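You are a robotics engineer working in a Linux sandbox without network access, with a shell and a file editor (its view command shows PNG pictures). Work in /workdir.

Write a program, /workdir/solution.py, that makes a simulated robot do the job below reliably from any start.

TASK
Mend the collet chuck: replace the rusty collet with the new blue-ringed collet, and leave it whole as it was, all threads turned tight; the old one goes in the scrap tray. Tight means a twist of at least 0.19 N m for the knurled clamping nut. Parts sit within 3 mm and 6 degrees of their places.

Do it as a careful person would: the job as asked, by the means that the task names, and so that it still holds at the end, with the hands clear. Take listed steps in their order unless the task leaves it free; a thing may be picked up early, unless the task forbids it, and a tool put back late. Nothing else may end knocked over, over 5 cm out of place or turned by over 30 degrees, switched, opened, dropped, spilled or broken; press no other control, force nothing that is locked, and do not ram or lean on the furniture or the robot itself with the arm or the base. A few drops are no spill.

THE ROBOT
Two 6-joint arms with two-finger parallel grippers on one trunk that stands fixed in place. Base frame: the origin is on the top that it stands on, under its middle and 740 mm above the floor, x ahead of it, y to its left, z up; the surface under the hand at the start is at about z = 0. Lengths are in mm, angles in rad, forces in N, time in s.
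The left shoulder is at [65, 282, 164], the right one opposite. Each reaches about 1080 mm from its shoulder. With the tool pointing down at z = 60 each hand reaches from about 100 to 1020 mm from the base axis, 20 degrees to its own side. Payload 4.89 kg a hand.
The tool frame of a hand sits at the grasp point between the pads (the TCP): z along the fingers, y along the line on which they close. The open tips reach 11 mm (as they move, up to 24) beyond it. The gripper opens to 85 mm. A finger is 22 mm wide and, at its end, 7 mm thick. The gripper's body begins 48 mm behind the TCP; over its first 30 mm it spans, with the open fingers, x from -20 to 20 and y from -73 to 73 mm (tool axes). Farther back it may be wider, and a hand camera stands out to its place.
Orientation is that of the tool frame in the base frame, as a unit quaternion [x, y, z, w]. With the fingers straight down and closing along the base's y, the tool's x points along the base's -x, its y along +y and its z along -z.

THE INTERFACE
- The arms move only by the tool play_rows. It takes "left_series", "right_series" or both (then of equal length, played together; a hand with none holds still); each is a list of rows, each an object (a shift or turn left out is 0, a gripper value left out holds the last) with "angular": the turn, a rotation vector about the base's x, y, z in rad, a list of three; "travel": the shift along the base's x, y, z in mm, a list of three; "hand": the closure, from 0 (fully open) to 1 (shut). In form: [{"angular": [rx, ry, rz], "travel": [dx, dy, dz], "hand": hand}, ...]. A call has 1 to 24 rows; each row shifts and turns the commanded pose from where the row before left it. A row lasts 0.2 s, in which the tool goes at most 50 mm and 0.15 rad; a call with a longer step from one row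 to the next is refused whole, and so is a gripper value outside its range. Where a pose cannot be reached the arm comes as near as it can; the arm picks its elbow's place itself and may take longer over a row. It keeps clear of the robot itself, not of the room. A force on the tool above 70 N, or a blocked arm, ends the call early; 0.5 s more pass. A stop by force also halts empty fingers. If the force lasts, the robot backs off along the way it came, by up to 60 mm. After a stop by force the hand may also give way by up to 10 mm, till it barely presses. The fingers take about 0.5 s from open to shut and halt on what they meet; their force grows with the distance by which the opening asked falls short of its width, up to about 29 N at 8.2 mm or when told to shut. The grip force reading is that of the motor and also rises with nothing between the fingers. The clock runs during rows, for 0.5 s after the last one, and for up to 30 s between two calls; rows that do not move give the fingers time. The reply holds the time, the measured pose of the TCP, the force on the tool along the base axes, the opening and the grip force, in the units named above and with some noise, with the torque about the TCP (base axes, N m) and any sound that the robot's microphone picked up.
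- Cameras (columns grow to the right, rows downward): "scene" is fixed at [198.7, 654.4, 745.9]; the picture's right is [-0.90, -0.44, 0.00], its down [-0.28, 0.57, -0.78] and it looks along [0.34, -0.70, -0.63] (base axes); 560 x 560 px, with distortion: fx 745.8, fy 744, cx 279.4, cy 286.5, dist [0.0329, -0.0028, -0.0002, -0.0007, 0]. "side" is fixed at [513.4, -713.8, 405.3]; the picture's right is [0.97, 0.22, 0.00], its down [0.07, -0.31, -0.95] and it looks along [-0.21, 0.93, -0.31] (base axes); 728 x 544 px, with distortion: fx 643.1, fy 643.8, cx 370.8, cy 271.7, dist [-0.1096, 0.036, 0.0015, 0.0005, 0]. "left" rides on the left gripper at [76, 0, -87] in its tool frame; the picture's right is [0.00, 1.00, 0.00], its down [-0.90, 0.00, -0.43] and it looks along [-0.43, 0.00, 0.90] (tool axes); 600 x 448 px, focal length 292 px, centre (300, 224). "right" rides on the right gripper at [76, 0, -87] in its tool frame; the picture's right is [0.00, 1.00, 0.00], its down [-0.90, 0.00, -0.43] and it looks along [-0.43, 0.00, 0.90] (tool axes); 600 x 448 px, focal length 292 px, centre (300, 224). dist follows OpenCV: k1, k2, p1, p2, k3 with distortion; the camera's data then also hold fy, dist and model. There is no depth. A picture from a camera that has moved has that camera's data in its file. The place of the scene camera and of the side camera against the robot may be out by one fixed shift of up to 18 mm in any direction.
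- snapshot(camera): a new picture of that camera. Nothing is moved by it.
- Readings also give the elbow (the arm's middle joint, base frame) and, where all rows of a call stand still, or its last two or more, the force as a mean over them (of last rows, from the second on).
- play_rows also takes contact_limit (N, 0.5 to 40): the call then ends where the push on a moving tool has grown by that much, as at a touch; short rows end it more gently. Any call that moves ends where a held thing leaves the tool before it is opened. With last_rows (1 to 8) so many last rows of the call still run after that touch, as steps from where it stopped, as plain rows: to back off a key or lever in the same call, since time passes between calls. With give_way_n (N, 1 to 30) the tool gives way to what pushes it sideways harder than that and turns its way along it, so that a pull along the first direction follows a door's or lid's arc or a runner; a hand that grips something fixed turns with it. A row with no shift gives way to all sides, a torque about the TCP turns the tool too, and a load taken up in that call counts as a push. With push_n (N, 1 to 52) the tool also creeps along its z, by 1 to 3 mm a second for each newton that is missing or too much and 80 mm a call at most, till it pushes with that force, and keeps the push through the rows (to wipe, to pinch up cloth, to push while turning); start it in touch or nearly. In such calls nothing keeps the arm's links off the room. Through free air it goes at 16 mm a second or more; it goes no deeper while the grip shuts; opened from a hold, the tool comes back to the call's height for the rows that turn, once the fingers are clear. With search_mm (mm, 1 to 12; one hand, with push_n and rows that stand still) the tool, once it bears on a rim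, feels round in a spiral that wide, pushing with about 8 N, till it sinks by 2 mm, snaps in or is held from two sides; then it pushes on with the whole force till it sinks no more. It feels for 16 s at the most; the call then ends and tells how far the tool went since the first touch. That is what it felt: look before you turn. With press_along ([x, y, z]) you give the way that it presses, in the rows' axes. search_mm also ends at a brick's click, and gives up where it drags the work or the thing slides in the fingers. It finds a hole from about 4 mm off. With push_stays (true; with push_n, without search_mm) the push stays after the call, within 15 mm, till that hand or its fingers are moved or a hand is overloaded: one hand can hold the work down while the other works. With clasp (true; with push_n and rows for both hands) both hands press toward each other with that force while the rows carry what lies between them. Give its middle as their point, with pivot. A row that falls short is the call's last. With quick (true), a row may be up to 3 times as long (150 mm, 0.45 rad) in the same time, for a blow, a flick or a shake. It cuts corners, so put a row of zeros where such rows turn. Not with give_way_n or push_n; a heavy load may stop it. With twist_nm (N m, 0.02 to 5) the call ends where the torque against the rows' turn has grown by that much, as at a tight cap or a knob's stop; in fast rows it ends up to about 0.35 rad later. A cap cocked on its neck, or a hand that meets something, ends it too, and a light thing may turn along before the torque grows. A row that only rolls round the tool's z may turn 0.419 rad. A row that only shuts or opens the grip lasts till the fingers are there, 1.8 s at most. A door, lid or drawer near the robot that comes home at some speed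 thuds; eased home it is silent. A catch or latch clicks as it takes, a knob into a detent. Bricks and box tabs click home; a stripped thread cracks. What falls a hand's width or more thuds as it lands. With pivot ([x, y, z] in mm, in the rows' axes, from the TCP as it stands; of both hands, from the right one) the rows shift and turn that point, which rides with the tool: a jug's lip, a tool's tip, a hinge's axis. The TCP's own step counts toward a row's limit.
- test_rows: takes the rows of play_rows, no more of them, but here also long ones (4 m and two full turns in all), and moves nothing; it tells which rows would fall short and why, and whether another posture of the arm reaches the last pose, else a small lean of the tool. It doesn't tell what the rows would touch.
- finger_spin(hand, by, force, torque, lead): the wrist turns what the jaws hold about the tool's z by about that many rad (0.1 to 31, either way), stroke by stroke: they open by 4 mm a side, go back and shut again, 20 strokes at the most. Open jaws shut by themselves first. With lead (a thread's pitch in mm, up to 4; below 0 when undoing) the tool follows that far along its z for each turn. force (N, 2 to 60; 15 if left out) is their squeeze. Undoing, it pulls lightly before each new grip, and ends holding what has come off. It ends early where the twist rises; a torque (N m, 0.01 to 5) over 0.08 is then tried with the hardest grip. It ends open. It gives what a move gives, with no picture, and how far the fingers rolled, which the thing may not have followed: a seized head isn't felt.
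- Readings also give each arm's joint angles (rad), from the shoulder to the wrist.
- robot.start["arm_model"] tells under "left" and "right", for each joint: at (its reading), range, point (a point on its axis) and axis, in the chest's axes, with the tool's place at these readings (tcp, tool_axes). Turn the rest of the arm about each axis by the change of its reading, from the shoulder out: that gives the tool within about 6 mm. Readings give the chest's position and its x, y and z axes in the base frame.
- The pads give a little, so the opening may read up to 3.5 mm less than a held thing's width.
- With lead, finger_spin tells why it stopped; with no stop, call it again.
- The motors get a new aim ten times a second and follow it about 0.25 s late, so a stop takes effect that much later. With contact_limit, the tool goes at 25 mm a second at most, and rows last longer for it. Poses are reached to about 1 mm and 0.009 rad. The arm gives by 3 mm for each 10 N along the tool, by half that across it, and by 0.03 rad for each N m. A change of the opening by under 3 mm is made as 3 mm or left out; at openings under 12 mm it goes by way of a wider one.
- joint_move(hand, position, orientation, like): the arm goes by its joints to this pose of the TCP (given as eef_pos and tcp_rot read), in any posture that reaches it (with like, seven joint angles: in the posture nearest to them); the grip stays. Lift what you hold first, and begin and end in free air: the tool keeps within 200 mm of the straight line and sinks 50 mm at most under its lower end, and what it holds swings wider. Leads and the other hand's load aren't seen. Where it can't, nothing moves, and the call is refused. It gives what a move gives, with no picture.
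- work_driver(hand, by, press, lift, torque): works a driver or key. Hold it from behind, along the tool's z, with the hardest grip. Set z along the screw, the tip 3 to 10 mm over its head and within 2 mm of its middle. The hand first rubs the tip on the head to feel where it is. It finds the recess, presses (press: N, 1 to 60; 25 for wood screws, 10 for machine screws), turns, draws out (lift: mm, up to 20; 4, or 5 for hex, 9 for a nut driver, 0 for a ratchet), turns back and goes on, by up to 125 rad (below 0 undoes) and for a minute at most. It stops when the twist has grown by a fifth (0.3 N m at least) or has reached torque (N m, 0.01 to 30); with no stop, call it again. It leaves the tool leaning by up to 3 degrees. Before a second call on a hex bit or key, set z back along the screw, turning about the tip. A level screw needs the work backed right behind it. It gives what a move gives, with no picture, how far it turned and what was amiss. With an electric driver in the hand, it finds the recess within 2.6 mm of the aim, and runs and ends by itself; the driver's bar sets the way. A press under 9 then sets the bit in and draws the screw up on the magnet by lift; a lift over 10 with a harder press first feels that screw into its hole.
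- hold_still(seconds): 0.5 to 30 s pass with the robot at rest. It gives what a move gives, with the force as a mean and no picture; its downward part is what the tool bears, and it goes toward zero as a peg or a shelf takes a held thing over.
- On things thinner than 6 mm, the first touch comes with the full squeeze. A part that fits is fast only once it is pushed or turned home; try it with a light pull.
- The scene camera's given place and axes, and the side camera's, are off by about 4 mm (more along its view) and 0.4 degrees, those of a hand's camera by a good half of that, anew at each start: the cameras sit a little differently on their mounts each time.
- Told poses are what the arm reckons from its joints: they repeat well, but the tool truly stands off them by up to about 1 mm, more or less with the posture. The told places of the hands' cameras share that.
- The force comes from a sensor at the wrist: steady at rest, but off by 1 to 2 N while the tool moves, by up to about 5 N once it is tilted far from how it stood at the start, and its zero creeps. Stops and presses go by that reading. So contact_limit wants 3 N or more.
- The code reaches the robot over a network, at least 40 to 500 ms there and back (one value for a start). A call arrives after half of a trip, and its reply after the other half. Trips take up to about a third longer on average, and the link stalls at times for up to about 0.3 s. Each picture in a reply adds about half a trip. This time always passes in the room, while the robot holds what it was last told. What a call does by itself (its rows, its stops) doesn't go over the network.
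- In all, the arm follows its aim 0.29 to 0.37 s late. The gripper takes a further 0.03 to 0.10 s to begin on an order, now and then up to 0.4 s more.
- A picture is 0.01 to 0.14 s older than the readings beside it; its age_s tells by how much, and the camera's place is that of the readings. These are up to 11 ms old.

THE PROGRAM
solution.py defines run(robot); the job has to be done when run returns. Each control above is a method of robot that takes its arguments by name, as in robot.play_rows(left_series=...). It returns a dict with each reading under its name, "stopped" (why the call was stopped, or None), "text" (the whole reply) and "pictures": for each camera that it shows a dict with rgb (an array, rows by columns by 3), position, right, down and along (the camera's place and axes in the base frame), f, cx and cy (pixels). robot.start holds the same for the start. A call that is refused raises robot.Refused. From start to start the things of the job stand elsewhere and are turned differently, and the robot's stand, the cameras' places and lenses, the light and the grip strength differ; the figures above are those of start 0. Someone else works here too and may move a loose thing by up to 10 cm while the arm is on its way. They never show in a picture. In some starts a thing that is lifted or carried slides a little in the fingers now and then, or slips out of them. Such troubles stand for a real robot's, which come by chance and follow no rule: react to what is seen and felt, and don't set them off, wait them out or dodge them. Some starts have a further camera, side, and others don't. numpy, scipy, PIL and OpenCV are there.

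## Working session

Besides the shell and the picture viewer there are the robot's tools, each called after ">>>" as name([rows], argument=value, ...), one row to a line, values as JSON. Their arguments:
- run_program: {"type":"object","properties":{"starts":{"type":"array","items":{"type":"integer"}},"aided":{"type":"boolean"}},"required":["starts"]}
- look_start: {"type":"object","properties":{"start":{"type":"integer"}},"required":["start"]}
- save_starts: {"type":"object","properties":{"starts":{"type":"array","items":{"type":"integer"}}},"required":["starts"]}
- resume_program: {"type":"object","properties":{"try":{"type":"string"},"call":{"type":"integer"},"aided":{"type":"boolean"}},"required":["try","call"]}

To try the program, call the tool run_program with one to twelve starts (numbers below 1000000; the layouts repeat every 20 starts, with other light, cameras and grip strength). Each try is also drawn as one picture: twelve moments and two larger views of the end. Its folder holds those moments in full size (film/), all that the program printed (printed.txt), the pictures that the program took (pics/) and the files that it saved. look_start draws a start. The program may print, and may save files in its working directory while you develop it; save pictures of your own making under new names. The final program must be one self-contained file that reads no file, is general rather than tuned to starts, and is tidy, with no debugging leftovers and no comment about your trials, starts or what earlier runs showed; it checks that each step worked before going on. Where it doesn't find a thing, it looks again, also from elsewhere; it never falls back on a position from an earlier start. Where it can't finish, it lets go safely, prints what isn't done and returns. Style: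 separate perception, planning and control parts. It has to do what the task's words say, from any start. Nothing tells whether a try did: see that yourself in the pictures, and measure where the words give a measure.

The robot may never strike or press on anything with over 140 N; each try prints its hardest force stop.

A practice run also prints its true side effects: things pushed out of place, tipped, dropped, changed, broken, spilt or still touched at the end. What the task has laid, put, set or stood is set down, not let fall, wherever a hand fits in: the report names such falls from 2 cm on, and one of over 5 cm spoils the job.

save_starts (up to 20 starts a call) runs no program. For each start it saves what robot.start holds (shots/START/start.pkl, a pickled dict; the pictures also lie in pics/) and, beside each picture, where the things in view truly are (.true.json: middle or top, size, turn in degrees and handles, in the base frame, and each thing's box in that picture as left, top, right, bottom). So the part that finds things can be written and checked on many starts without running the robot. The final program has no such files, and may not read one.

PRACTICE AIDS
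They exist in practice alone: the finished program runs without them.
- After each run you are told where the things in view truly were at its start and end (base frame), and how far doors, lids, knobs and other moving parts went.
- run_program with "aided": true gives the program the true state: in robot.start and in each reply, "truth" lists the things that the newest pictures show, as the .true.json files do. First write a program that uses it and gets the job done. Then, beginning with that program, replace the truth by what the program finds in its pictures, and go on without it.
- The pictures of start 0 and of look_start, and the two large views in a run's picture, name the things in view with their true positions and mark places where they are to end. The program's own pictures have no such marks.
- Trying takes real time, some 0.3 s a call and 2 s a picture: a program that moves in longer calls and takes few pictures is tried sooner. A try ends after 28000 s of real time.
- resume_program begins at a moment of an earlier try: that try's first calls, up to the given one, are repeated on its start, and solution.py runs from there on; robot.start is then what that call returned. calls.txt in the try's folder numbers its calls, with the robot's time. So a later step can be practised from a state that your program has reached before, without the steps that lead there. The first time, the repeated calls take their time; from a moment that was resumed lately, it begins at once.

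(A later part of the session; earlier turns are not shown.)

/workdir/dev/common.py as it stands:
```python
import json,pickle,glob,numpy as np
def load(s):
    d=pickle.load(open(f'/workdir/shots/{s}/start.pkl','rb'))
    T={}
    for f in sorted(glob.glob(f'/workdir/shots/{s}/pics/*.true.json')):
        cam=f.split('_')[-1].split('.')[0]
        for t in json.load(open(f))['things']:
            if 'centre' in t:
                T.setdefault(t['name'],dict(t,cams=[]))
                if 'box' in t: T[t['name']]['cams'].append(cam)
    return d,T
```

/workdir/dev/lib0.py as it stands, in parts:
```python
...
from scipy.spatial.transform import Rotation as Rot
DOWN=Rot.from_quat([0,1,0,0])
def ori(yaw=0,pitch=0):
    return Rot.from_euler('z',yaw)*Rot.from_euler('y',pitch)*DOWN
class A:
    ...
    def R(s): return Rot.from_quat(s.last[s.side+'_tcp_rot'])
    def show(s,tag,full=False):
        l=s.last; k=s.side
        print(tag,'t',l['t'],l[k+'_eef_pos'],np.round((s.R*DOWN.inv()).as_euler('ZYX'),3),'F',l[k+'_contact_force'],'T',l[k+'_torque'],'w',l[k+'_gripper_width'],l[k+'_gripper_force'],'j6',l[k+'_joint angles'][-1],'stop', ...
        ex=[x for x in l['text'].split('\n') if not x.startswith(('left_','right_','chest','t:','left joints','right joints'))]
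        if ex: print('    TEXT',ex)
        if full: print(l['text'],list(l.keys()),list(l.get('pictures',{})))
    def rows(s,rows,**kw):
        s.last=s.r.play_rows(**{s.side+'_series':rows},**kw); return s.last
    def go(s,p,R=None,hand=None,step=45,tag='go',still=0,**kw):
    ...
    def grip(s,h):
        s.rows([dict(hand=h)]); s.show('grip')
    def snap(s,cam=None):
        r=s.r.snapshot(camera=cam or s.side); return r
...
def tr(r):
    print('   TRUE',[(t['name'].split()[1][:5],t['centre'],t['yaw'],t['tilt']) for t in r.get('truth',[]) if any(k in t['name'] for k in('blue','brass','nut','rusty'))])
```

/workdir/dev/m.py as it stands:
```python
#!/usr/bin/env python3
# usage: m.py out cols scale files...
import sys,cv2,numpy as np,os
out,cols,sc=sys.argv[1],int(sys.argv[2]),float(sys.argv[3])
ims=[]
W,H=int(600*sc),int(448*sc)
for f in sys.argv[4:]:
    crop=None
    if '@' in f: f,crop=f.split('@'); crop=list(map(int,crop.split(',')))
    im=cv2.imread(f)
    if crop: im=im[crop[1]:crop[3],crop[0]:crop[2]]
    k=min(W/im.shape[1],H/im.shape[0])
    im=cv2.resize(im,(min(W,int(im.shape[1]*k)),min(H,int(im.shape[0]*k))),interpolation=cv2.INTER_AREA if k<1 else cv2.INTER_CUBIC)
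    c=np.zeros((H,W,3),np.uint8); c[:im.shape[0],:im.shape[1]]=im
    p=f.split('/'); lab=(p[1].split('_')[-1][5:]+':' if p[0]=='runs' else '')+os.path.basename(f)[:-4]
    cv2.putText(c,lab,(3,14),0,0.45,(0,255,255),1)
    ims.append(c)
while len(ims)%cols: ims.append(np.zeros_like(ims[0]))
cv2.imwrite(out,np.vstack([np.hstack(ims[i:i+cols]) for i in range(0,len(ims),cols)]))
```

View /workdir/dev/a.jpg

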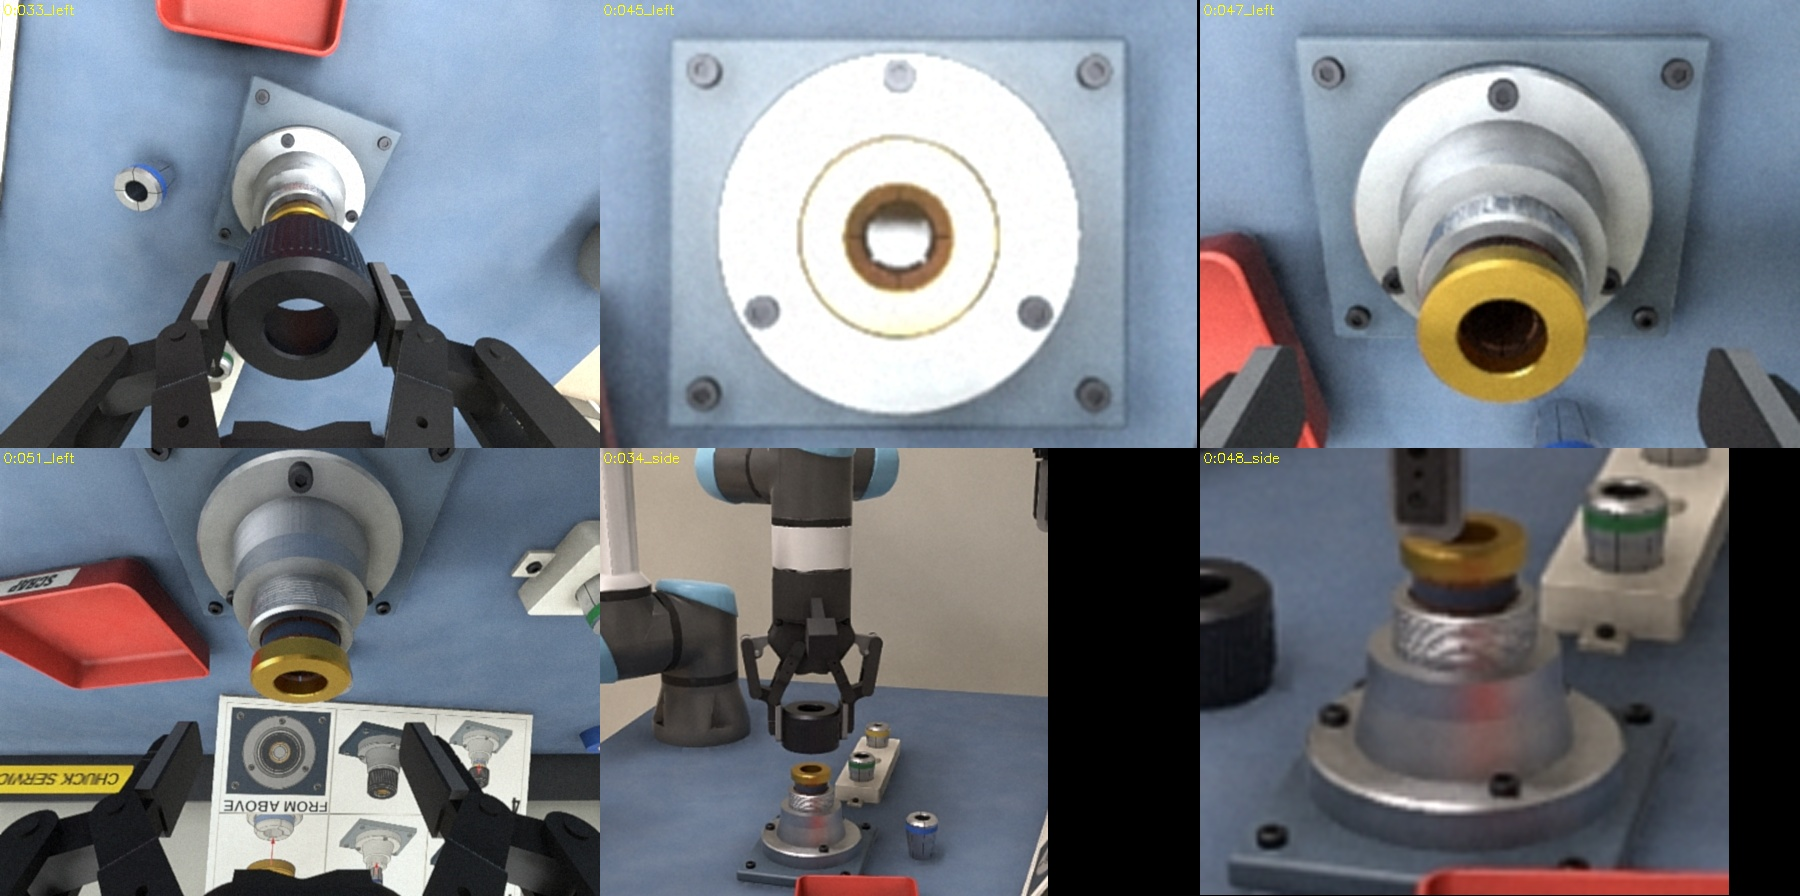

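```bash
cd /workdir; tail -1 runs/004_start0/calls.txt; cat dev/lib0.py > solution.py; cat >> solution.py <<'E'
def run(robot):
    L=A(robot,'left'); R=A(robot,'right')
    L.rows([{}]); L.show('s')
    R.go([350,-250,300]); R.go([320,-90,245],Rot.from_euler('z',1.57)*Rot.from_euler('y',-1.3)*DOWN)
    L.go([320,50,113],ori(),hand=0.3,step=5); L.snap(); L.grip(1); tr(L.snap())
    L.go([320,50,140],step=10); tr(L.snap())
    L.go([320,50,300]); R.snap()
    L.go([320,50,150]);L.go([200,50,150]); L.go([200,50,35]); L.go([200,50,15],contact_limit=3,step=2); tr(L.snap())
    L.grip(0.3); L.go([200,50,70]); tr(L.snap()); L.go([200,50,150]); 
    L.go([320,50,150]); L.go([320,50,125],ori()); L.snap(); L.snap('side')
    L.go([320,50,120],hand=0.55,still=3)
    L.go([320,50,90],contact_limit=3,step=2)
    L.go(L.p+[0,0,2]); L.grip(1); tr(L.snap())
    L.go([320,50,115],step=2); L.go([320,50,160],step=10); tr(L.snap())
    L.go([320,50,255]); R.snap()
    L.go([320,50,150]);
    R.go([350,-300,300]);R.go([450,-400,350],ori())
    L.go([397,-104,150]); L.go([397,-104,75]);L.go([397,-104,40],contact_limit=3,step=2); L.grip(0.4); L.go([397,-104,150]); tr(L.snap())
    L.go([320,50,150],hand=0); L.go([320,50,110]); L.snap();L.go([320,50,150]);
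E
```

```text
42 199.2 s play_rows
```

>>> resume_program(try="004_start0", call=42, aided=true)

```text
start 0: the program ran to its end; ended at 262 s after 47 calls; force stops 0; side effects: none; picture: runs/005_start0/film.png
truly, at the start (base frame, mm): new blue-ringed collet middle [432.0, 78.0, 22.0], turned -166.0 degrees; brass thrust ring middle [320.0, 50.0, 94.0], turned -90.0 degrees; knurled clamping nut middle [320.0, 50.0, 85.0], turned -90.0 degrees; rusty collet middle [320.0, 50.0, 69.0], turned -90.0 degrees; scrap tray top [397.0, -104.0, 4.0], turned -79.0 degrees; leaflet middle [655.0, 150.0, 133.0], turned -99.0 degrees; new yellow-ringed collet middle [340.0, 364.0, 27.0], turned -90.0 degrees; new green-ringed collet middle [340.0, 236.0, 27.0], turned -90.0 degrees; scrap tray middle [397.0, -104.0, 15.0], turned -79.0 degrees; masking tape middle [660.0, 570.0, 13.0], turned -72.0 degrees
truly, at the end (base frame, mm): new blue-ringed collet middle [432.0, 78.0, 22.0], turned -166.0 degrees; brass thrust ring middle [200.0, 50.0, 5.0], turned -90.0 degrees; knurled clamping nut middle [200.0, 130.0, 19.0], turned 91.0 degrees; rusty collet middle [397.0, -104.0, 26.0], turned -90.0 degrees; scrap tray top [397.0, -104.0, 4.0], turned -79.0 degrees; new green-ringed collet middle [340.0, 236.0, 27.0], turned -90.0 degrees; scrap tray middle [397.0, -104.0, 15.0], turned -79.0 degrees; new yellow-ringed collet middle [340.0, 364.0, 27.0], turned -90.0 degrees; leaflet middle [655.0, 150.0, 133.0], turned -99.0 degrees
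] [ 0.002 -0.     0.002] F [-0.3, 0.4, -2.4] T [-0.05, -0.04, -0.04] w 32.6 28.9 j6 0.66 stop None
   TRUE [('blue-', [432.0, 78.0, 22.0], -166.0, 0), ('thrus', [200.0, 50.0, 5.0], -90.0, 0), ('clamp', [200.0, 130.0, 19.0], 91.0, 0), ('colle', [319.0, 50.0, 126.0], -90.0, 0)]
go[320  50 255] t 241.9 [319.5, 50.5, 254.9] [ 0.002 -0.     0.004] F [-0.4, 0.3, -2.2] T [-0.03, -0.07, -0.02] w 32.6 29.1 j6 0.66 stop None
go[320  50 150] t 243.7 [320.6, 48.6, 150.6] [-0.    -0.002  0.002] F [-0.2, 0.5, -2.0] T [-0.06, -0.03, 0.02] w 32.6 28.7 j6 0.661 stop None
go[ 350 -300  300] t 245.6 [349.9, -300.0, 299.9] [ 1.570e+00 -1.292e+00 -1.000e-03] F [0.0, 0.0, -0.6] T [0.04, -0.04, -0.03] w 85.1 0.1 j6 -2.889 stop None
go[ 450 -400  350] t 249.2 [450.5, -399.1, 350.4] [-0.    -0.006  0.006] F [0.3, 0.2, 0.3] T [-0.05, 0.06, 0.01] w 85.1 0.1 j6 -0.3 stop None
go[ 397 -104  150] t 250.9 [396.9, -103.2, 149.1] [0.    0.    0.004] F [-0.4, 0.5, -2.2] T [-0.08, -0.06, 0.0] w 32.6 28.3 j6 0.784 stop None
go[ 397 -104   75] t 252.2 [397.7, -103.9, 75.8] [ 0.002 -0.002  0.002] F [-0.4, 0.5, -1.9] T [-0.07, -0.05, 0.01] w 32.6 29.1 j6 0.784 stop None
go[ 397 -104   40] t 255.1 [397.4, -103.7, 59.8] [ 0.002 -0.     0.002] F [-0.1, 0.1, -2.0] T [-0.02, -0.01, 0.01] w 32.6 28.4 j6 0.784 stop stopped in row 11 (left hand): the force on the tool changed by as much as was asked; the commanded pose now lies on the row's line, as far along as the tool got
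    TEXT ["stopped in row 11 (left hand): the force on the tool changed by as much as was asked; the commanded pose now lies on the row's line, as far along as the tool got"]
grip t 256.3 [397.5, -103.7, 60.0] [0.    0.    0.002] F [-0.1, 0.3, 0.0] T [-0.05, -0.02, 0.0] w 51.5 0.0 j6 0.784 stop None
go[ 397 -104  150] t 257.8 [396.4, -103.9, 149.5] [ 0.002 -0.002  0.002] F [0.0, 0.4, -0.6] T [-0.05, 0.02, -0.03] w 51.5 0.0 j6 0.785 stop None
   TRUE [('blue-', [432.0, 78.0, 22.0], -166.0, 0), ('thrus', [200.0, 50.0, 5.0], -90.0, 0), ('clamp', [200.0, 130.0, 19.0], 91.0, 0), ('colle', [397.0, -104.0, 26.0], -90.0, 0)]
go[320  50 150] t 259.8 [320.1, 50.1, 150.2] [ 0.002 -0.002 -0.002] F [-0.1, 0.2, -0.2] T [-0.03, -0.04, -0.01] w 85.1 0.0 j6 0.658 stop None
go[320  50 110] t 260.8 [320.5, 49.8, 110.2] [ 0.002 -0.     0.004] F [-0.4, 0.2, -0.5] T [-0.04, -0.07, 0.0] w 85.1 0.0 j6 0.66 stop None
go[320  50 150] t 262.2 [319.6, 49.9, 149.7] [ 0.002 -0.002  0.002] F [-0.4, 0.2, -0.7] T [-0.02, -0.06, -0.02] w 85.1 0.0 j6 0.66 stop None
```

```bash
cd /workdir; grep -v TEXT runs/005_start0/printed.txt | sed -n 4,31p | sed 's/ T \[[^]]*\]//; s/j6.*stop//; s/(.blue-[^)]*),//' | cut -c1-150;  F=($(ls runs/005_start0/pics/*left.png)); S=($(ls runs/005_start0/pics/*right.png | tail -2)); echo ${F[@]}; python3 dev/m.py dev/a.jpg 4 0.8 ${F[1]}@150,180,450,404 ${S[0]}@150,150,450,374 ${F[4]} ${F[5]}@150,100,450,324 ${F[6]}@150,150,450,374 ${F[7]}@150,150,450,374  ${S[1]}@150,150,450,374 ${F[9]}@150,100,450,324
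```

```text
go[320  50 113] t 207.3 [319.8, 49.5, 113.1] [ 0.     0.    -0.002] F [-0.3, 0.7, -0.4] w 59.2 0.0  None
grip t 209.7 [319.7, 49.6, 113.3] [ 0.     0.    -0.002] F [-0.3, 0.5, 0.0] w 40.6 29.1  None
   TRUE [ ('thrus', [320.0, 50.0, 94.0], -90.0, 0), ('clamp', [200.0, 130.0, 19.0], 91.0, 0), ('colle', [320.0, 50.0, 69.0], -90.0, 0)]
go[320  50 140] t 211.5 [320.6, 49.8, 139.3] [ 0.002  0.    -0.002] F [-0.3, 0.3, -1.3] w 40.6 29.2  None
   TRUE [ ('thrus', [321.0, 50.0, 120.0], -90.0, 0), ('clamp', [200.0, 130.0, 19.0], 91.0, 0), ('colle', [320.0, 50.0, 69.0], -90.0, 0)]
go[320  50 300] t 213.4 [319.5, 50.2, 300.0] [ 0.002 -0.     0.004] F [0.1, 0.1, -1.2] w 40.6 28.6  None
go[320  50 150] t 215.4 [319.5, 49.8, 150.5] [0.    0.    0.002] F [-0.6, 0.5, -1.0] w 40.6 28.9  None
go[200  50 150] t 216.9 [200.6, 50.2, 149.7] [ 0.002 -0.     0.004] F [0.0, 0.6, -0.8] w 40.6 28.3  None
go[200  50  35] t 218.3 [199.8, 49.9, 35.3] [0.    0.    0.004] F [-0.2, 0.5, -1.0] w 40.6 28.1  None
go[200  50  15] t 220.7 [199.9, 49.7, 23.7] [ 0.002 -0.     0.002] F [-0.2, 0.2, 0.1] w 40.6 29.3 ped in row 9 (left hand): the force on the tool chan
   TRUE [ ('thrus', [200.0, 50.0, 5.0], -90.0, 0), ('clamp', [200.0, 130.0, 19.0], 91.0, 0), ('colle', [320.0, 50.0, 69.0], -90.0, 0)]
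grip t 222.3 [199.9, 49.8, 23.6] [ 0.002 -0.     0.002] F [0.0, 0.2, 0.1] w 60.2 0.2  None
go[200  50  70] t 223.6 [200.0, 49.7, 70.5] [ 0.002 -0.002  0.002] F [-0.1, 0.6, -0.4] w 60.2 0.1  None
   TRUE [ ('thrus', [200.0, 50.0, 5.0], -90.0, 0), ('clamp', [200.0, 130.0, 19.0], 91.0, 0), ('colle', [320.0, 50.0, 69.0], -90.0, 0)]
go[200  50 150] t 225.1 [199.8, 50.0, 149.9] [ 0.002 -0.002  0.002] F [-0.2, 0.6, -0.8] w 60.2 0.0  None
go[320  50 150] t 226.6 [320.7, 50.2, 150.0] [0.    0.002 0.002] F [-0.5, 0.2, -0.6] w 60.2 0.1  None
go[320  50 125] t 227.6 [319.4, 49.9, 124.7] [0.    0.    0.004] F [-0.3, 0.4, -0.3] w 60.2 0.0  None
go[320  50 120] t 229.9 [320.4, 50.2, 120.2] [ 0.002 -0.     0.002] F [-0.2, 0.7, -0.2] w 38.1 0.1  None
go[320  50  90] t 233.2 [319.9, 49.9, 100.4] [ 0.002 -0.     0.002] F [-0.3, 0.2, 0.5] w 38.1 0.0 ped in row 13 (left hand): the force on the tool cha
go[319.9  49.9 102.4] t 234.2 [320.2, 49.6, 102.7] [ 0.002 -0.     0.002] F [-0.4, 0.4, -0.8] w 38.1 0.0  None
grip t 235.7 [320.2, 49.5, 102.7] [ 0.002 -0.     0.002] F [-0.4, -0.3, -0.3] w 32.6 28.2  None
   TRUE [ ('thrus', [200.0, 50.0, 5.0], -90.0, 0), ('clamp', [200.0, 130.0, 19.0], 91.0, 0), ('colle', [320.0, 50.0, 69.0], -90.0, 0)]
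go[320  50 115] t 238.3 [320.3, 50.5, 115.1] [ 0.002 -0.     0.002] F [-0.3, 0.0, -2.4] w 32.6 28.8  None
go[320  50 160] t 240.2 [319.3, 50.2, 160.0] [ 0.002 -0.     0.002] F [-0.3, 0.4, -2.4] w 32.6 28.9  None
   TRUE [ ('thrus', [200.0, 50.0, 5.0], -90.0, 0), ('clamp', [200.0, 130.0, 19.0], 91.0, 0), ('colle', [319.0, 50.0, 126.0], -90.0, 0)]
go[320  50 255] t 241.9 [319.5, 50.5, 254.9] [ 0.002 -0.     0.004] F [-0.4, 0.3, -2.2] w 32.6 29.1  None
go[320  50 150] t 243.7 [320.6, 48.6, 150.6] [-0.    -0.002  0.002] F [-0.2, 0.5, -2.0] w 32.6 28.7  None
go[ 350 -300  300] t 245.6 [349.9, -300.0, 299.9] [ 1.570e+00 -1.292e+00 -1.000e-03] F [0.0, 0.0, -0.6] w 85.1 0.1  None
runs/005_start0/pics/058_left.png runs/005_start0/pics/061_left.png runs/005_start0/pics/063_left.png runs/005_start0/pics/071_left.png runs/005_start0/pics/074_left.png runs/005_start0/pics/078_left.png runs/005_start0/pics/085_left.png runs/005_start0/pics/088_left.png runs/005_start0/pics/100_left.png runs/005_start0/pics/104_left.png
```

View /workdir/dev/a.jpg

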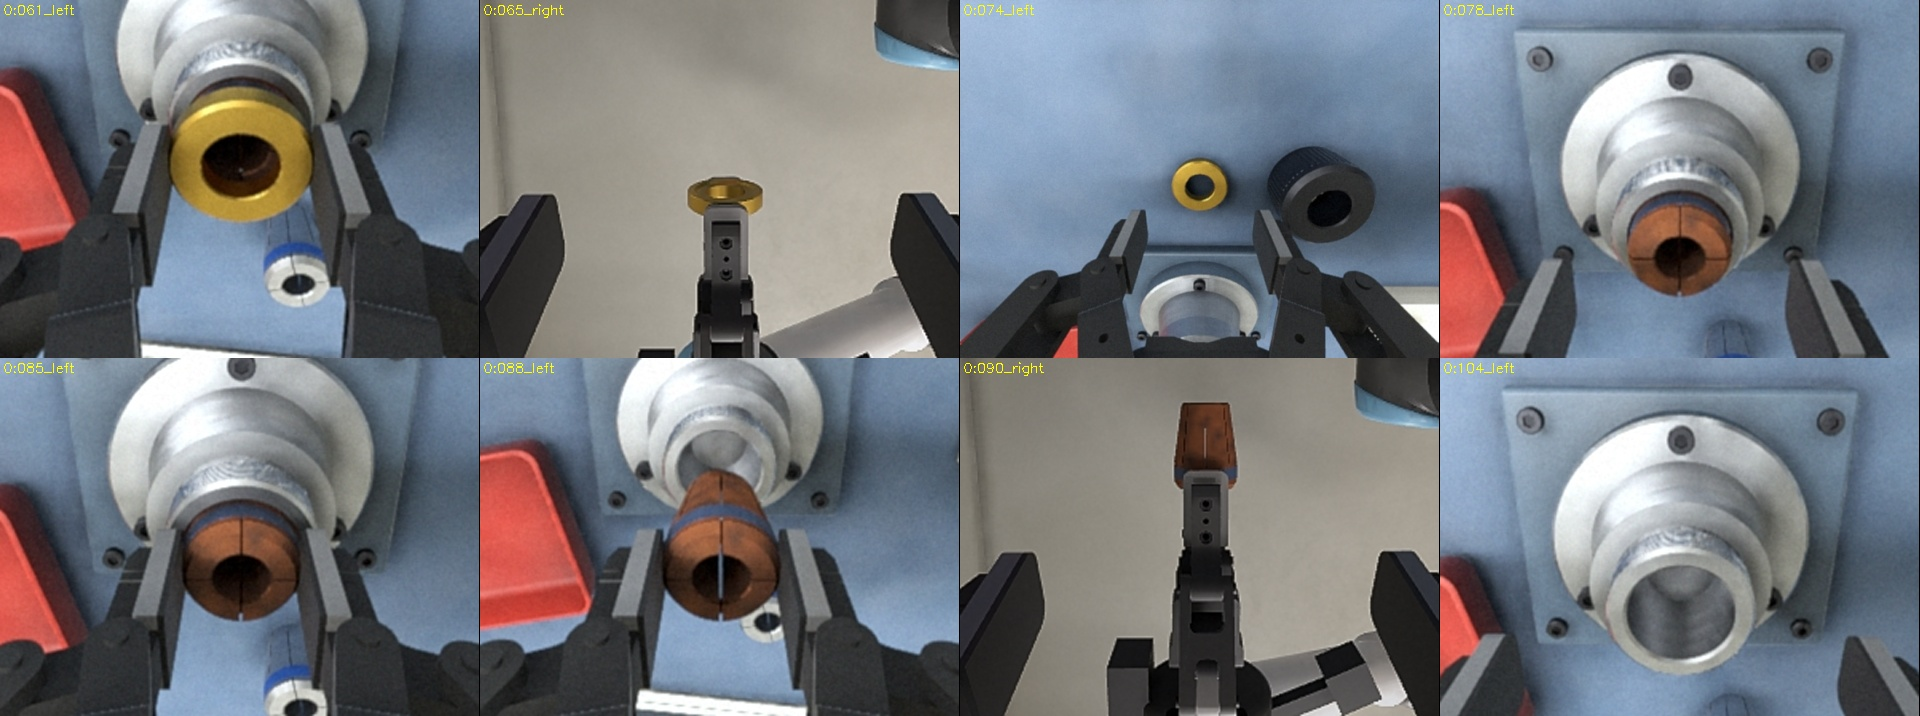

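```bash
cd /workdir; tail -1 runs/005_start0/calls.txt; python3 - <<'E'
s=open('dev/lib0.py').read()
s=s.replace("DOWN=Rot","""import builtins
def print(*a):
    with open('log.txt','a') as f: builtins.print(*a,file=f)
DOWN=Rot""",1)
s=s.replace("'j6',l[k+'_joint angles'][-1],'stop',l['stopped'])","'j6',l[k+'_joint angles'][-1],(l['stopped'] or '')[:90])").replace("'left joints',","'left joints','stopped',")
open('dev/lib0.py','w').write(s)
E
cat dev/lib0.py > solution.py; cat >> solution.py <<'E'
def run(robot):
    L=A(robot,'left')
    L.rows([{}]); L.show('s')
    L.go([432,78,150]); L.go([432,78,90]); L.snap(); L.go([432,78,57],hand=0.3,step=10); L.grip(1); L.go([432,78,165]); tr(L.snap())
    L.go([320,50,165]); L.go([320,50,140]); L.go([320,50,95],contact_limit=5,step=4); tr(L.snap()); L.grip(0.3); L.go([320,50,135]); tr(L.snap())
    L.go([200,50,135]); L.go([200,50,40]);L.go([200,50,24.5],step=5); L.grip(1); L.go([200,50,140]); L.go([320,50,140]); L.go([320,50,120]); tr(L.snap());L.go([320,50,108],contact_limit=3,step=1.5);L.grip(0.3);L.go([320,50,135]); tr(L.snap())
    L.go([200,130,135],hand=0); L.go([200,130,60]); L.go([200,130,30],step=10); L.grip(1); L.go([200,130,150]);L.go([320,50,150]);L.go([320,50,135]); tr(L.snap())
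    L.go([320,50,95],contact_limit=5,step=3); tr(L.snap())
    for i in range(4):
        L.last=robot.finger_spin(hand='left',by=31,lead=1.5,force=30,torque=0.4); L.show('spin'); tr(L.snap())
        if L.last['stopped']: break
    print(L.last['text'])
E
```

```text
89 262.2 s play_rows
```

>>> resume_program(try="005_start0", call=89, aided=true)

```text
start 0: the program ran to its end; ended at 412 s after 41 calls; force stops 0; side effects: none; picture: runs/006_start0/film.png
truly, at the start (base frame, mm): new blue-ringed collet middle [432.0, 78.0, 22.0], turned -166.0 degrees; brass thrust ring middle [320.0, 50.0, 94.0], turned -90.0 degrees; knurled clamping nut middle [320.0, 50.0, 85.0], turned -90.0 degrees; rusty collet middle [320.0, 50.0, 69.0], turned -90.0 degrees; scrap tray top [397.0, -104.0, 4.0], turned -79.0 degrees; leaflet middle [655.0, 150.0, 133.0], turned -99.0 degrees; new yellow-ringed collet middle [340.0, 364.0, 27.0], turned -90.0 degrees; new green-ringed collet middle [340.0, 236.0, 27.0], turned -90.0 degrees; scrap tray middle [397.0, -104.0, 15.0], turned -79.0 degrees; masking tape middle [660.0, 570.0, 13.0], turned -72.0 degrees
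truly, at the end (base frame, mm): new blue-ringed collet middle [320.0, 50.0, 69.0], turned -166.0 degrees; brass thrust ring middle [320.0, 50.0, 94.0], turned -90.0 degrees; knurled clamping nut middle [320.0, 50.0, 85.0], turned 95.0 degrees; rusty collet middle [398.0, -104.0, 26.0], turned -95.0 degrees; scrap tray top [397.0, -104.0, 4.0], turned -79.0 degrees; scrap tray middle [397.0, -104.0, 15.0], turned -79.0 degrees; new green-ringed collet middle [340.0, 236.0, 27.0], turned -90.0 degrees; new yellow-ringed collet middle [340.0, 364.0, 27.0], turned -90.0 degrees; leaflet middle [655.0, 150.0, 133.0], turned -99.0 degrees
```

```bash
cd /workdir; ls runs/006_start0; cat runs/006_start0/log.txt | grep -v '^left\|^right\|^chest' | cut -c1-220 | tail -32
```

```text
calls.txt
film
film.png
log.txt
pics
printed.txt
solution.py
go[200  50 135] t 281.0 [199.8, 50.2, 134.9] [ 0.002 -0.004  0.002] F [-0.6, 0.3, -0.8] T [-0.02, -0.07, -0.01] w 59.5 0.2 j6 0.867 
go[200  50  40] t 282.4 [200.4, 49.7, 40.2] [0.    0.    0.004] F [-0.3, 0.1, -0.3] T [-0.01, -0.04, 0.01] w 59.5 0.0 j6 0.866 
go[200.   50.   24.5] t 284.1 [200.3, 50.1, 24.8] [ 0.002 -0.     0.002] F [-0.2, 0.2, -0.3] T [-0.04, -0.03, 0.0] w 59.5 0.1 j6 0.866 
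grip t 286.0 [200.3, 50.2, 24.8] [ 0.002 -0.     0.002] F [-0.4, 0.4, -0.2] T [-0.03, -0.05, 0.0] w 40.6 29.1 j6 0.866 
go[200  50 140] t 287.5 [199.1, 50.3, 140.0] [ 0.002 -0.     0.002] F [-0.3, 0.5, -1.0] T [-0.06, -0.05, -0.03] w 40.6 28.4 j6 0.867 
go[320  50 140] t 288.9 [320.7, 49.6, 139.7] [0.    0.    0.002] F [-0.5, 0.5, -1.1] T [-0.1, -0.08, -0.01] w 40.6 28.7 j6 0.66 
go[320  50 120] t 290.0 [320.0, 50.3, 119.9] [ 0.002 -0.     0.002] F [-0.3, 0.1, -1.1] T [-0.01, -0.06, 0.0] w 40.6 29.1 j6 0.66 
   TRUE [('blue-', [320.0, 50.0, 69.0], -166.0, 0), ('thrus', [320.0, 50.0, 100.0], -90.0, 0), ('clamp', [200.0, 130.0, 19.0], 91.0, 0), ('colle', [398.0, -104.0, 26.0], -95.0, 0)]
go[320  50 108] t 292.3 [319.9, 50.0, 114.0] [ 0.002 -0.     0.002] F [-0.5, 0.6, -0.1] T [-0.09, -0.08, 0.0] w 40.6 29.2 j6 0.66 stopped in row 7 (left hand): the force on the tool changed by as much as was asked; the c
grip t 293.6 [319.9, 50.0, 114.0] [ 0.002 -0.     0.002] F [-0.5, 0.4, -0.4] T [-0.04, -0.08, 0.01] w 60.2 0.0 j6 0.66 
go[320  50 135] t 294.6 [319.5, 50.3, 135.3] [ 0.002 -0.     0.002] F [-0.3, 0.5, -0.8] T [-0.06, -0.04, -0.03] w 60.2 0.0 j6 0.66 
   TRUE [('blue-', [320.0, 50.0, 69.0], -166.0, 0), ('thrus', [320.0, 50.0, 94.0], -90.0, 0), ('clamp', [200.0, 130.0, 19.0], 91.0, 0), ('colle', [398.0, -104.0, 26.0], -95.0, 0)]
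go[200 130 135] t 296.7 [200.4, 129.3, 134.4] [ 0.002 -0.004 -0.   ] F [0.0, 0.1, -0.5] T [0.0, -0.03, -0.01] w 84.8 0.0 j6 0.695 
go[200 130  60] t 297.9 [200.2, 130.2, 60.5] [0.    0.002 0.004] F [-0.7, 0.2, -0.1] T [-0.03, -0.11, -0.01] w 84.8 0.0 j6 0.693 
go[200 130  30] t 299.6 [200.3, 130.3, 29.7] [0.    0.    0.002] F [-0.9, 0.7, -0.3] T [-0.1, -0.12, 0.01] w 84.8 0.1 j6 0.693 
grip t 301.5 [200.1, 130.4, 29.7] [0.    0.    0.004] F [-0.8, 0.8, -0.2] T [-0.11, -0.06, 0.0] w 57.9 28.7 j6 0.693 
go[200 130 150] t 303.0 [200.3, 129.8, 150.9] [ 0.002 -0.002  0.002] F [-0.4, 0.5, -3.7] T [-0.05, -0.06, -0.02] w 57.6 28.3 j6 0.695 
go[320  50 150] t 304.6 [319.8, 49.5, 149.5] [0.    0.    0.002] F [-0.3, 0.3, -3.3] T [-0.05, -0.04, -0.01] w 57.6 28.3 j6 0.66 
go[320  50 135] t 305.7 [320.5, 50.3, 135.0] [0.    0.    0.002] F [-0.8, 0.4, -3.1] T [-0.06, -0.11, 0.0] w 57.6 28.7 j6 0.658 
   TRUE [('blue-', [320.0, 50.0, 69.0], -166.0, 0), ('thrus', [320.0, 50.0, 94.0], -90.0, 0), ('clamp', [320.0, 50.0, 122.0], 95.0, 0), ('colle', [398.0, -104.0, 26.0], -95.0, 0)]
go[320  50  95] t 309.3 [320.1, 49.9, 104.3] [ 0.    -0.002  0.   ] F [0.4, 0.6, -2.4] T [-0.04, -0.04, 0.05] w 57.6 28.0 j6 0.658 stopped in row 13 (left hand): the force on the tool changed by as much as was asked; the
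   TRUE [('blue-', [320.0, 50.0, 69.0], -166.0, 0), ('thrus', [320.0, 50.0, 94.0], -90.0, 0), ('clamp', [320.0, 50.0, 91.0], 95.0, 0), ('colle', [398.0, -104.0, 26.0], -95.0, 0)]
spin t 374.6 [319.6, 50.0, 99.9] [ 2.975 -0.008  0.005] F [-0.3, 0.4, -0.5] T [-0.04, -0.04, -0.01] w 72.3 0.1 j6 -2.655 
    TEXT ['fingers rolled: 19.024', 'strokes: 7']
   TRUE [('blue-', [320.0, 50.0, 69.0], -166.0, 0), ('thrus', [320.0, 50.0, 94.0], -90.0, 0), ('clamp', [320.0, 50.0, 86.0], 86.0, 0), ('colle', [398.0, -104.0, 26.0], -95.0, 0)]
spin t 411.2 [320.0, 49.9, 98.9] [-2.244e+00 -2.000e-03 -5.000e-03] F [-0.5, 0.4, -0.2] T [-0.06, -0.07, -0.02] w 73.0 0.1 j6 -1.587 the twist at the wrist rose to the torque asked for
    TEXT ['fingers rolled: 5.323', 'strokes: 4']
   TRUE [('blue-', [320.0, 50.0, 69.0], -166.0, 0), ('thrus', [320.0, 50.0, 94.0], -90.0, 0), ('clamp', [320.0, 50.0, 85.0], 95.0, 0), ('colle', [398.0, -104.0, 26.0], -95.0, 0)]
t: 411.2
fingers rolled: 5.323
strokes: 4
stopped: the twist at the wrist rose to the torque asked for
```

```bash
cd /workdir; cat dev/lib0.py > solution.py; cat >> solution.py <<'E'
import time
def run(robot):
    L=A(robot,'left');R=A(robot,'right')
    def test(a,p,yaw=0,full=False):
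        t0=time.time()
        rows=[dict(travel=(np.array([p[0],p[1],200])-a.p).tolist(),angular=[0,0,yaw]),dict(travel=[0,0,p[2]-200])]
        r=robot.test_rows(**{a.side+'_series':rows})
        print(a.side,p,yaw,{k:v for k,v in r.items() if k not in('truth',)} if full else r['text'],round(time.time()-t0,2))
    test(L,[320,50,57],0,True)
    test(L,[98,235,57],0,True)
    for a in (L,R):
        for p in ([98,235,57],[188,355,57],[136,20,57],[136,147,57],[249,-386,60],[448,-353,60],[232,-218,57]):
            for yaw in (0,1.57,-1.57): test(a,p,yaw)
E
```

```text
(no output)
```

>>> run_program(starts=[0], aided=true)

```text
start 0: the program ran to its end; ended at 9 s after 44 calls; force stops 0; side effects: none; picture: runs/007_start0/film.png
truly, at the start (base frame, mm): new blue-ringed collet middle [432.0, 78.0, 22.0], turned -166.0 degrees; brass thrust ring middle [320.0, 50.0, 94.0], turned -90.0 degrees; knurled clamping nut middle [320.0, 50.0, 85.0], turned -90.0 degrees; rusty collet middle [320.0, 50.0, 69.0], turned -90.0 degrees; scrap tray top [397.0, -104.0, 4.0], turned -79.0 degrees; leaflet middle [655.0, 150.0, 133.0], turned -99.0 degrees; new yellow-ringed collet middle [340.0, 364.0, 27.0], turned -90.0 degrees; new green-ringed collet middle [340.0, 236.0, 27.0], turned -90.0 degrees; scrap tray middle [397.0, -104.0, 15.0], turned -79.0 degrees; masking tape middle [660.0, 570.0, 13.0], turned -72.0 degrees
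truly, at the end (base frame, mm): new blue-ringed collet middle [432.0, 78.0, 22.0], turned -166.0 degrees; brass thrust ring middle [320.0, 50.0, 94.0], turned -90.0 degrees; knurled clamping nut middle [320.0, 50.0, 85.0], turned -90.0 degrees; rusty collet middle [320.0, 50.0, 69.0], turned -90.0 degrees; scrap tray top [397.0, -104.0, 4.0], turned -79.0 degrees; leaflet middle [655.0, 150.0, 133.0], turned -99.0 degrees; new yellow-ringed collet middle [340.0, 364.0, 27.0], turned -90.0 degrees; new green-ringed collet middle [340.0, 236.0, 27.0], turned -90.0 degrees; scrap tray middle [397.0, -104.0, 15.0], turned -79.0 degrees; masking tape middle [660.0, 570.0, 13.0], turned -72.0 degrees
```

```bash
cd /workdir; head -2 runs/007_start0/log.txt; tail -n +3 runs/007_start0/log.txt | tr '\n' ' ' | sed 's/ \(left\|right\) \[/\n\1 [/g' | cut -c1-260 | awk 'NR%3==1 || NR<4 || NR>21&&NR<28'
```

```text
left [320, 50, 57] 0 {'stopped': None, 'text': 'every row is in reach', 'every row is in reach': '', 'pictures': {}} 0.26
left [98, 235, 57] 0 {'stopped': None, 'text': "left hand would fall short: row 2 (row 2: the arm would meet the robot's body; short by 82.0 mm and 0.0 rad; no clear posture reaches the last pose from here; it does with the tool turned by [0.192, 0.192, 0.0] rad about the base axes)", 'left hand would fall short': "row 2 (row 2: the arm would meet the robot's body; short by 82.0 mm and 0.0 rad; no clear posture reaches the last pose from here; it does with the tool turned by [0.192, 0.192, 0.0] rad about the base axes)", 'pictures': {}} 0.33
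left [98, 235, 57] 0 left hand would fall short: row 2 (row 2: the arm would meet the robot's body; short by 82.0 mm and 0.0 rad; no clear posture reaches the last pose from here; it does with the tool turned by [0.192, 0.192, 0.0] rad about the base axes) 0.3
left [98, 235, 57] 1.57 left hand would fall short: row 2 (row 2: the arm would meet the robot's body; short by 140.0 mm and 0.0 rad; no clear posture reaches the last pose from here; it does with the tool turned by [0.0, -0.262, 0.0] rad about the base axes) 
left [98, 235, 57] -1.57 left hand would fall short: row 2 (row 2: the arm would meet the robot's body; short by 140.0 mm and 0.0 rad; no clear posture reaches the last pose from here; it does with the tool turned by [0.192, 0.192, 0.0] rad about the base axes
left [188, 355, 57] 0 left hand would fall short: row 1, 2 (row 1: the arm would meet the robot's body; short by 31.0 mm and 0.0 rad; no clear posture reaches the last pose from here; it does with the tool turned by [0.367, 0.367, 0.0] rad about the base axes)
left [136, 20, 57] 0 every row is in reach 0.23
left [136, 147, 57] 0 every row is in reach 0.26
left [249, -386, 60] 0 every row is in reach 0.25
left [448, -353, 60] 0 left hand would fall short: row 1, 2 (row 1: the arm would meet the other arm; short by 274.0 mm and 0.0 rad; another posture of the arm reaches the last pose) 0.41
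left [232, -218, 57] 0 every row is in reach 0.23
right [98, 235, 57] 0 right hand would fall short: row 1, 2 (row 1: the arm would meet the other arm; short by 80.0 mm and 0.0 rad; no clear posture reaches the last pose from here) 0.34
right [98, 235, 57] 1.57 right hand would fall short: row 1, 2 (row 1: the arm would meet the other arm; short by 80.0 mm and 0.209 rad; no clear posture reaches the last pose from here) 0.35
right [98, 235, 57] -1.57 right hand would fall short: row 1, 2 (row 1: the arm would meet the other arm; short by 82.0 mm and 0.209 rad; no clear posture reaches the last pose from here) 1.27
right [188, 355, 57] 0 right hand would fall short: row 1, 2 (row 1: the arm would meet the other arm; short by 9.0 mm and 0.0 rad; no clear posture reaches the last pose from here; it does with the tool turned by [0.0, 0.524, 0.0] rad about the base axes) 0.3
right [188, 355, 57] 1.57 right hand would fall short: row 1, 2 (row 1: the arm would meet the other arm; short by 9.0 mm and 0.017 rad; no clear posture reaches the last pose from here; it does with the tool turned by [0.0, 0.524, 0.0] rad about the base axes
right [188, 355, 57] -1.57 right hand would fall short: row 1, 2 (row 1: the arm would meet the other arm; short by 9.0 mm and 0.017 rad; no clear posture reaches the last pose from here; it does with the tool turned by [0.0, 0.524, 0.0] rad about the base axe
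right [136, 20, 57] 0 every row is in reach 0.21
right [136, 147, 57] 0 every row is in reach 0.21
right [249, -386, 60] 0 right hand would fall short: row 2 (row 2: the arm would meet the robot's body; short by 70.0 mm and 0.0 rad; no clear posture reaches the last pose from here; it does with the tool turned by [-0.192, 0.192, 0.0] rad about the base axes
right [448, -353, 60] 0 every row is in reach 0.24
right [232, -218, 57] 0 every row is in reach 0.26
```

```bash
cd /workdir; cat >> dev/common.py <<'E'
import cv2
def proj(p,X):
    R=np.array([p['right'],p['down'],p['along']]); Xc=(np.atleast_2d(X)-p['position'])@R.T
    K=np.array([[p['f'],0,p['cx']],[0,p.get('fy',p['f']),p['cy']],[0,0,1]])
    uv=cv2.projectPoints(Xc.astype(float),np.zeros(3),np.zeros(3),K,np.array(p.get('dist',np.zeros(5)),float))[0][:,0]
    uv[(Xc[:,2]<10)|(np.hypot(Xc[:,0],Xc[:,1])>1.3*Xc[:,2])]=-99
    return uv
E
python3 - <<'E'
import sys; sys.path.insert(0,'dev')
from common import *
ims=[]
for s,c in((3,'scene'),(13,'scene'),(0,'side')):
    d,T=load(s); p=d['pictures'][c]; im=p['rgb'][:,:,::-1].copy(); ch=np.array(T['knurled clamping nut']['centre'])
    for dy,col in((800,(0,0,255)),(1000,(0,255,0)),(1200,(255,0,0))):
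        for u in proj(p,[[x,ch[1]+dy,-740] for x in range(-1000,1500,50)]): cv2.circle(im,tuple(int(a) for a in u),1,col,-1)
    for u in proj(p,[[-0.22*(z-100)+0,0,z] for z in range(100,1100,50)]): cv2.circle(im,tuple(int(a) for a in u),2,(0,255,255),-1)
    for u in proj(p,[[x,0,110] for x in range(-80,81,20)]): cv2.circle(im,tuple(int(a) for a in u),1,(0,0,255),-1)
    ims.append(cv2.resize(im,None,fx=520/im.shape[0],fy=520/im.shape[0]))
cv2.imwrite('dev/a.jpg',np.hstack(ims))
E
```

```text
(no output)
```

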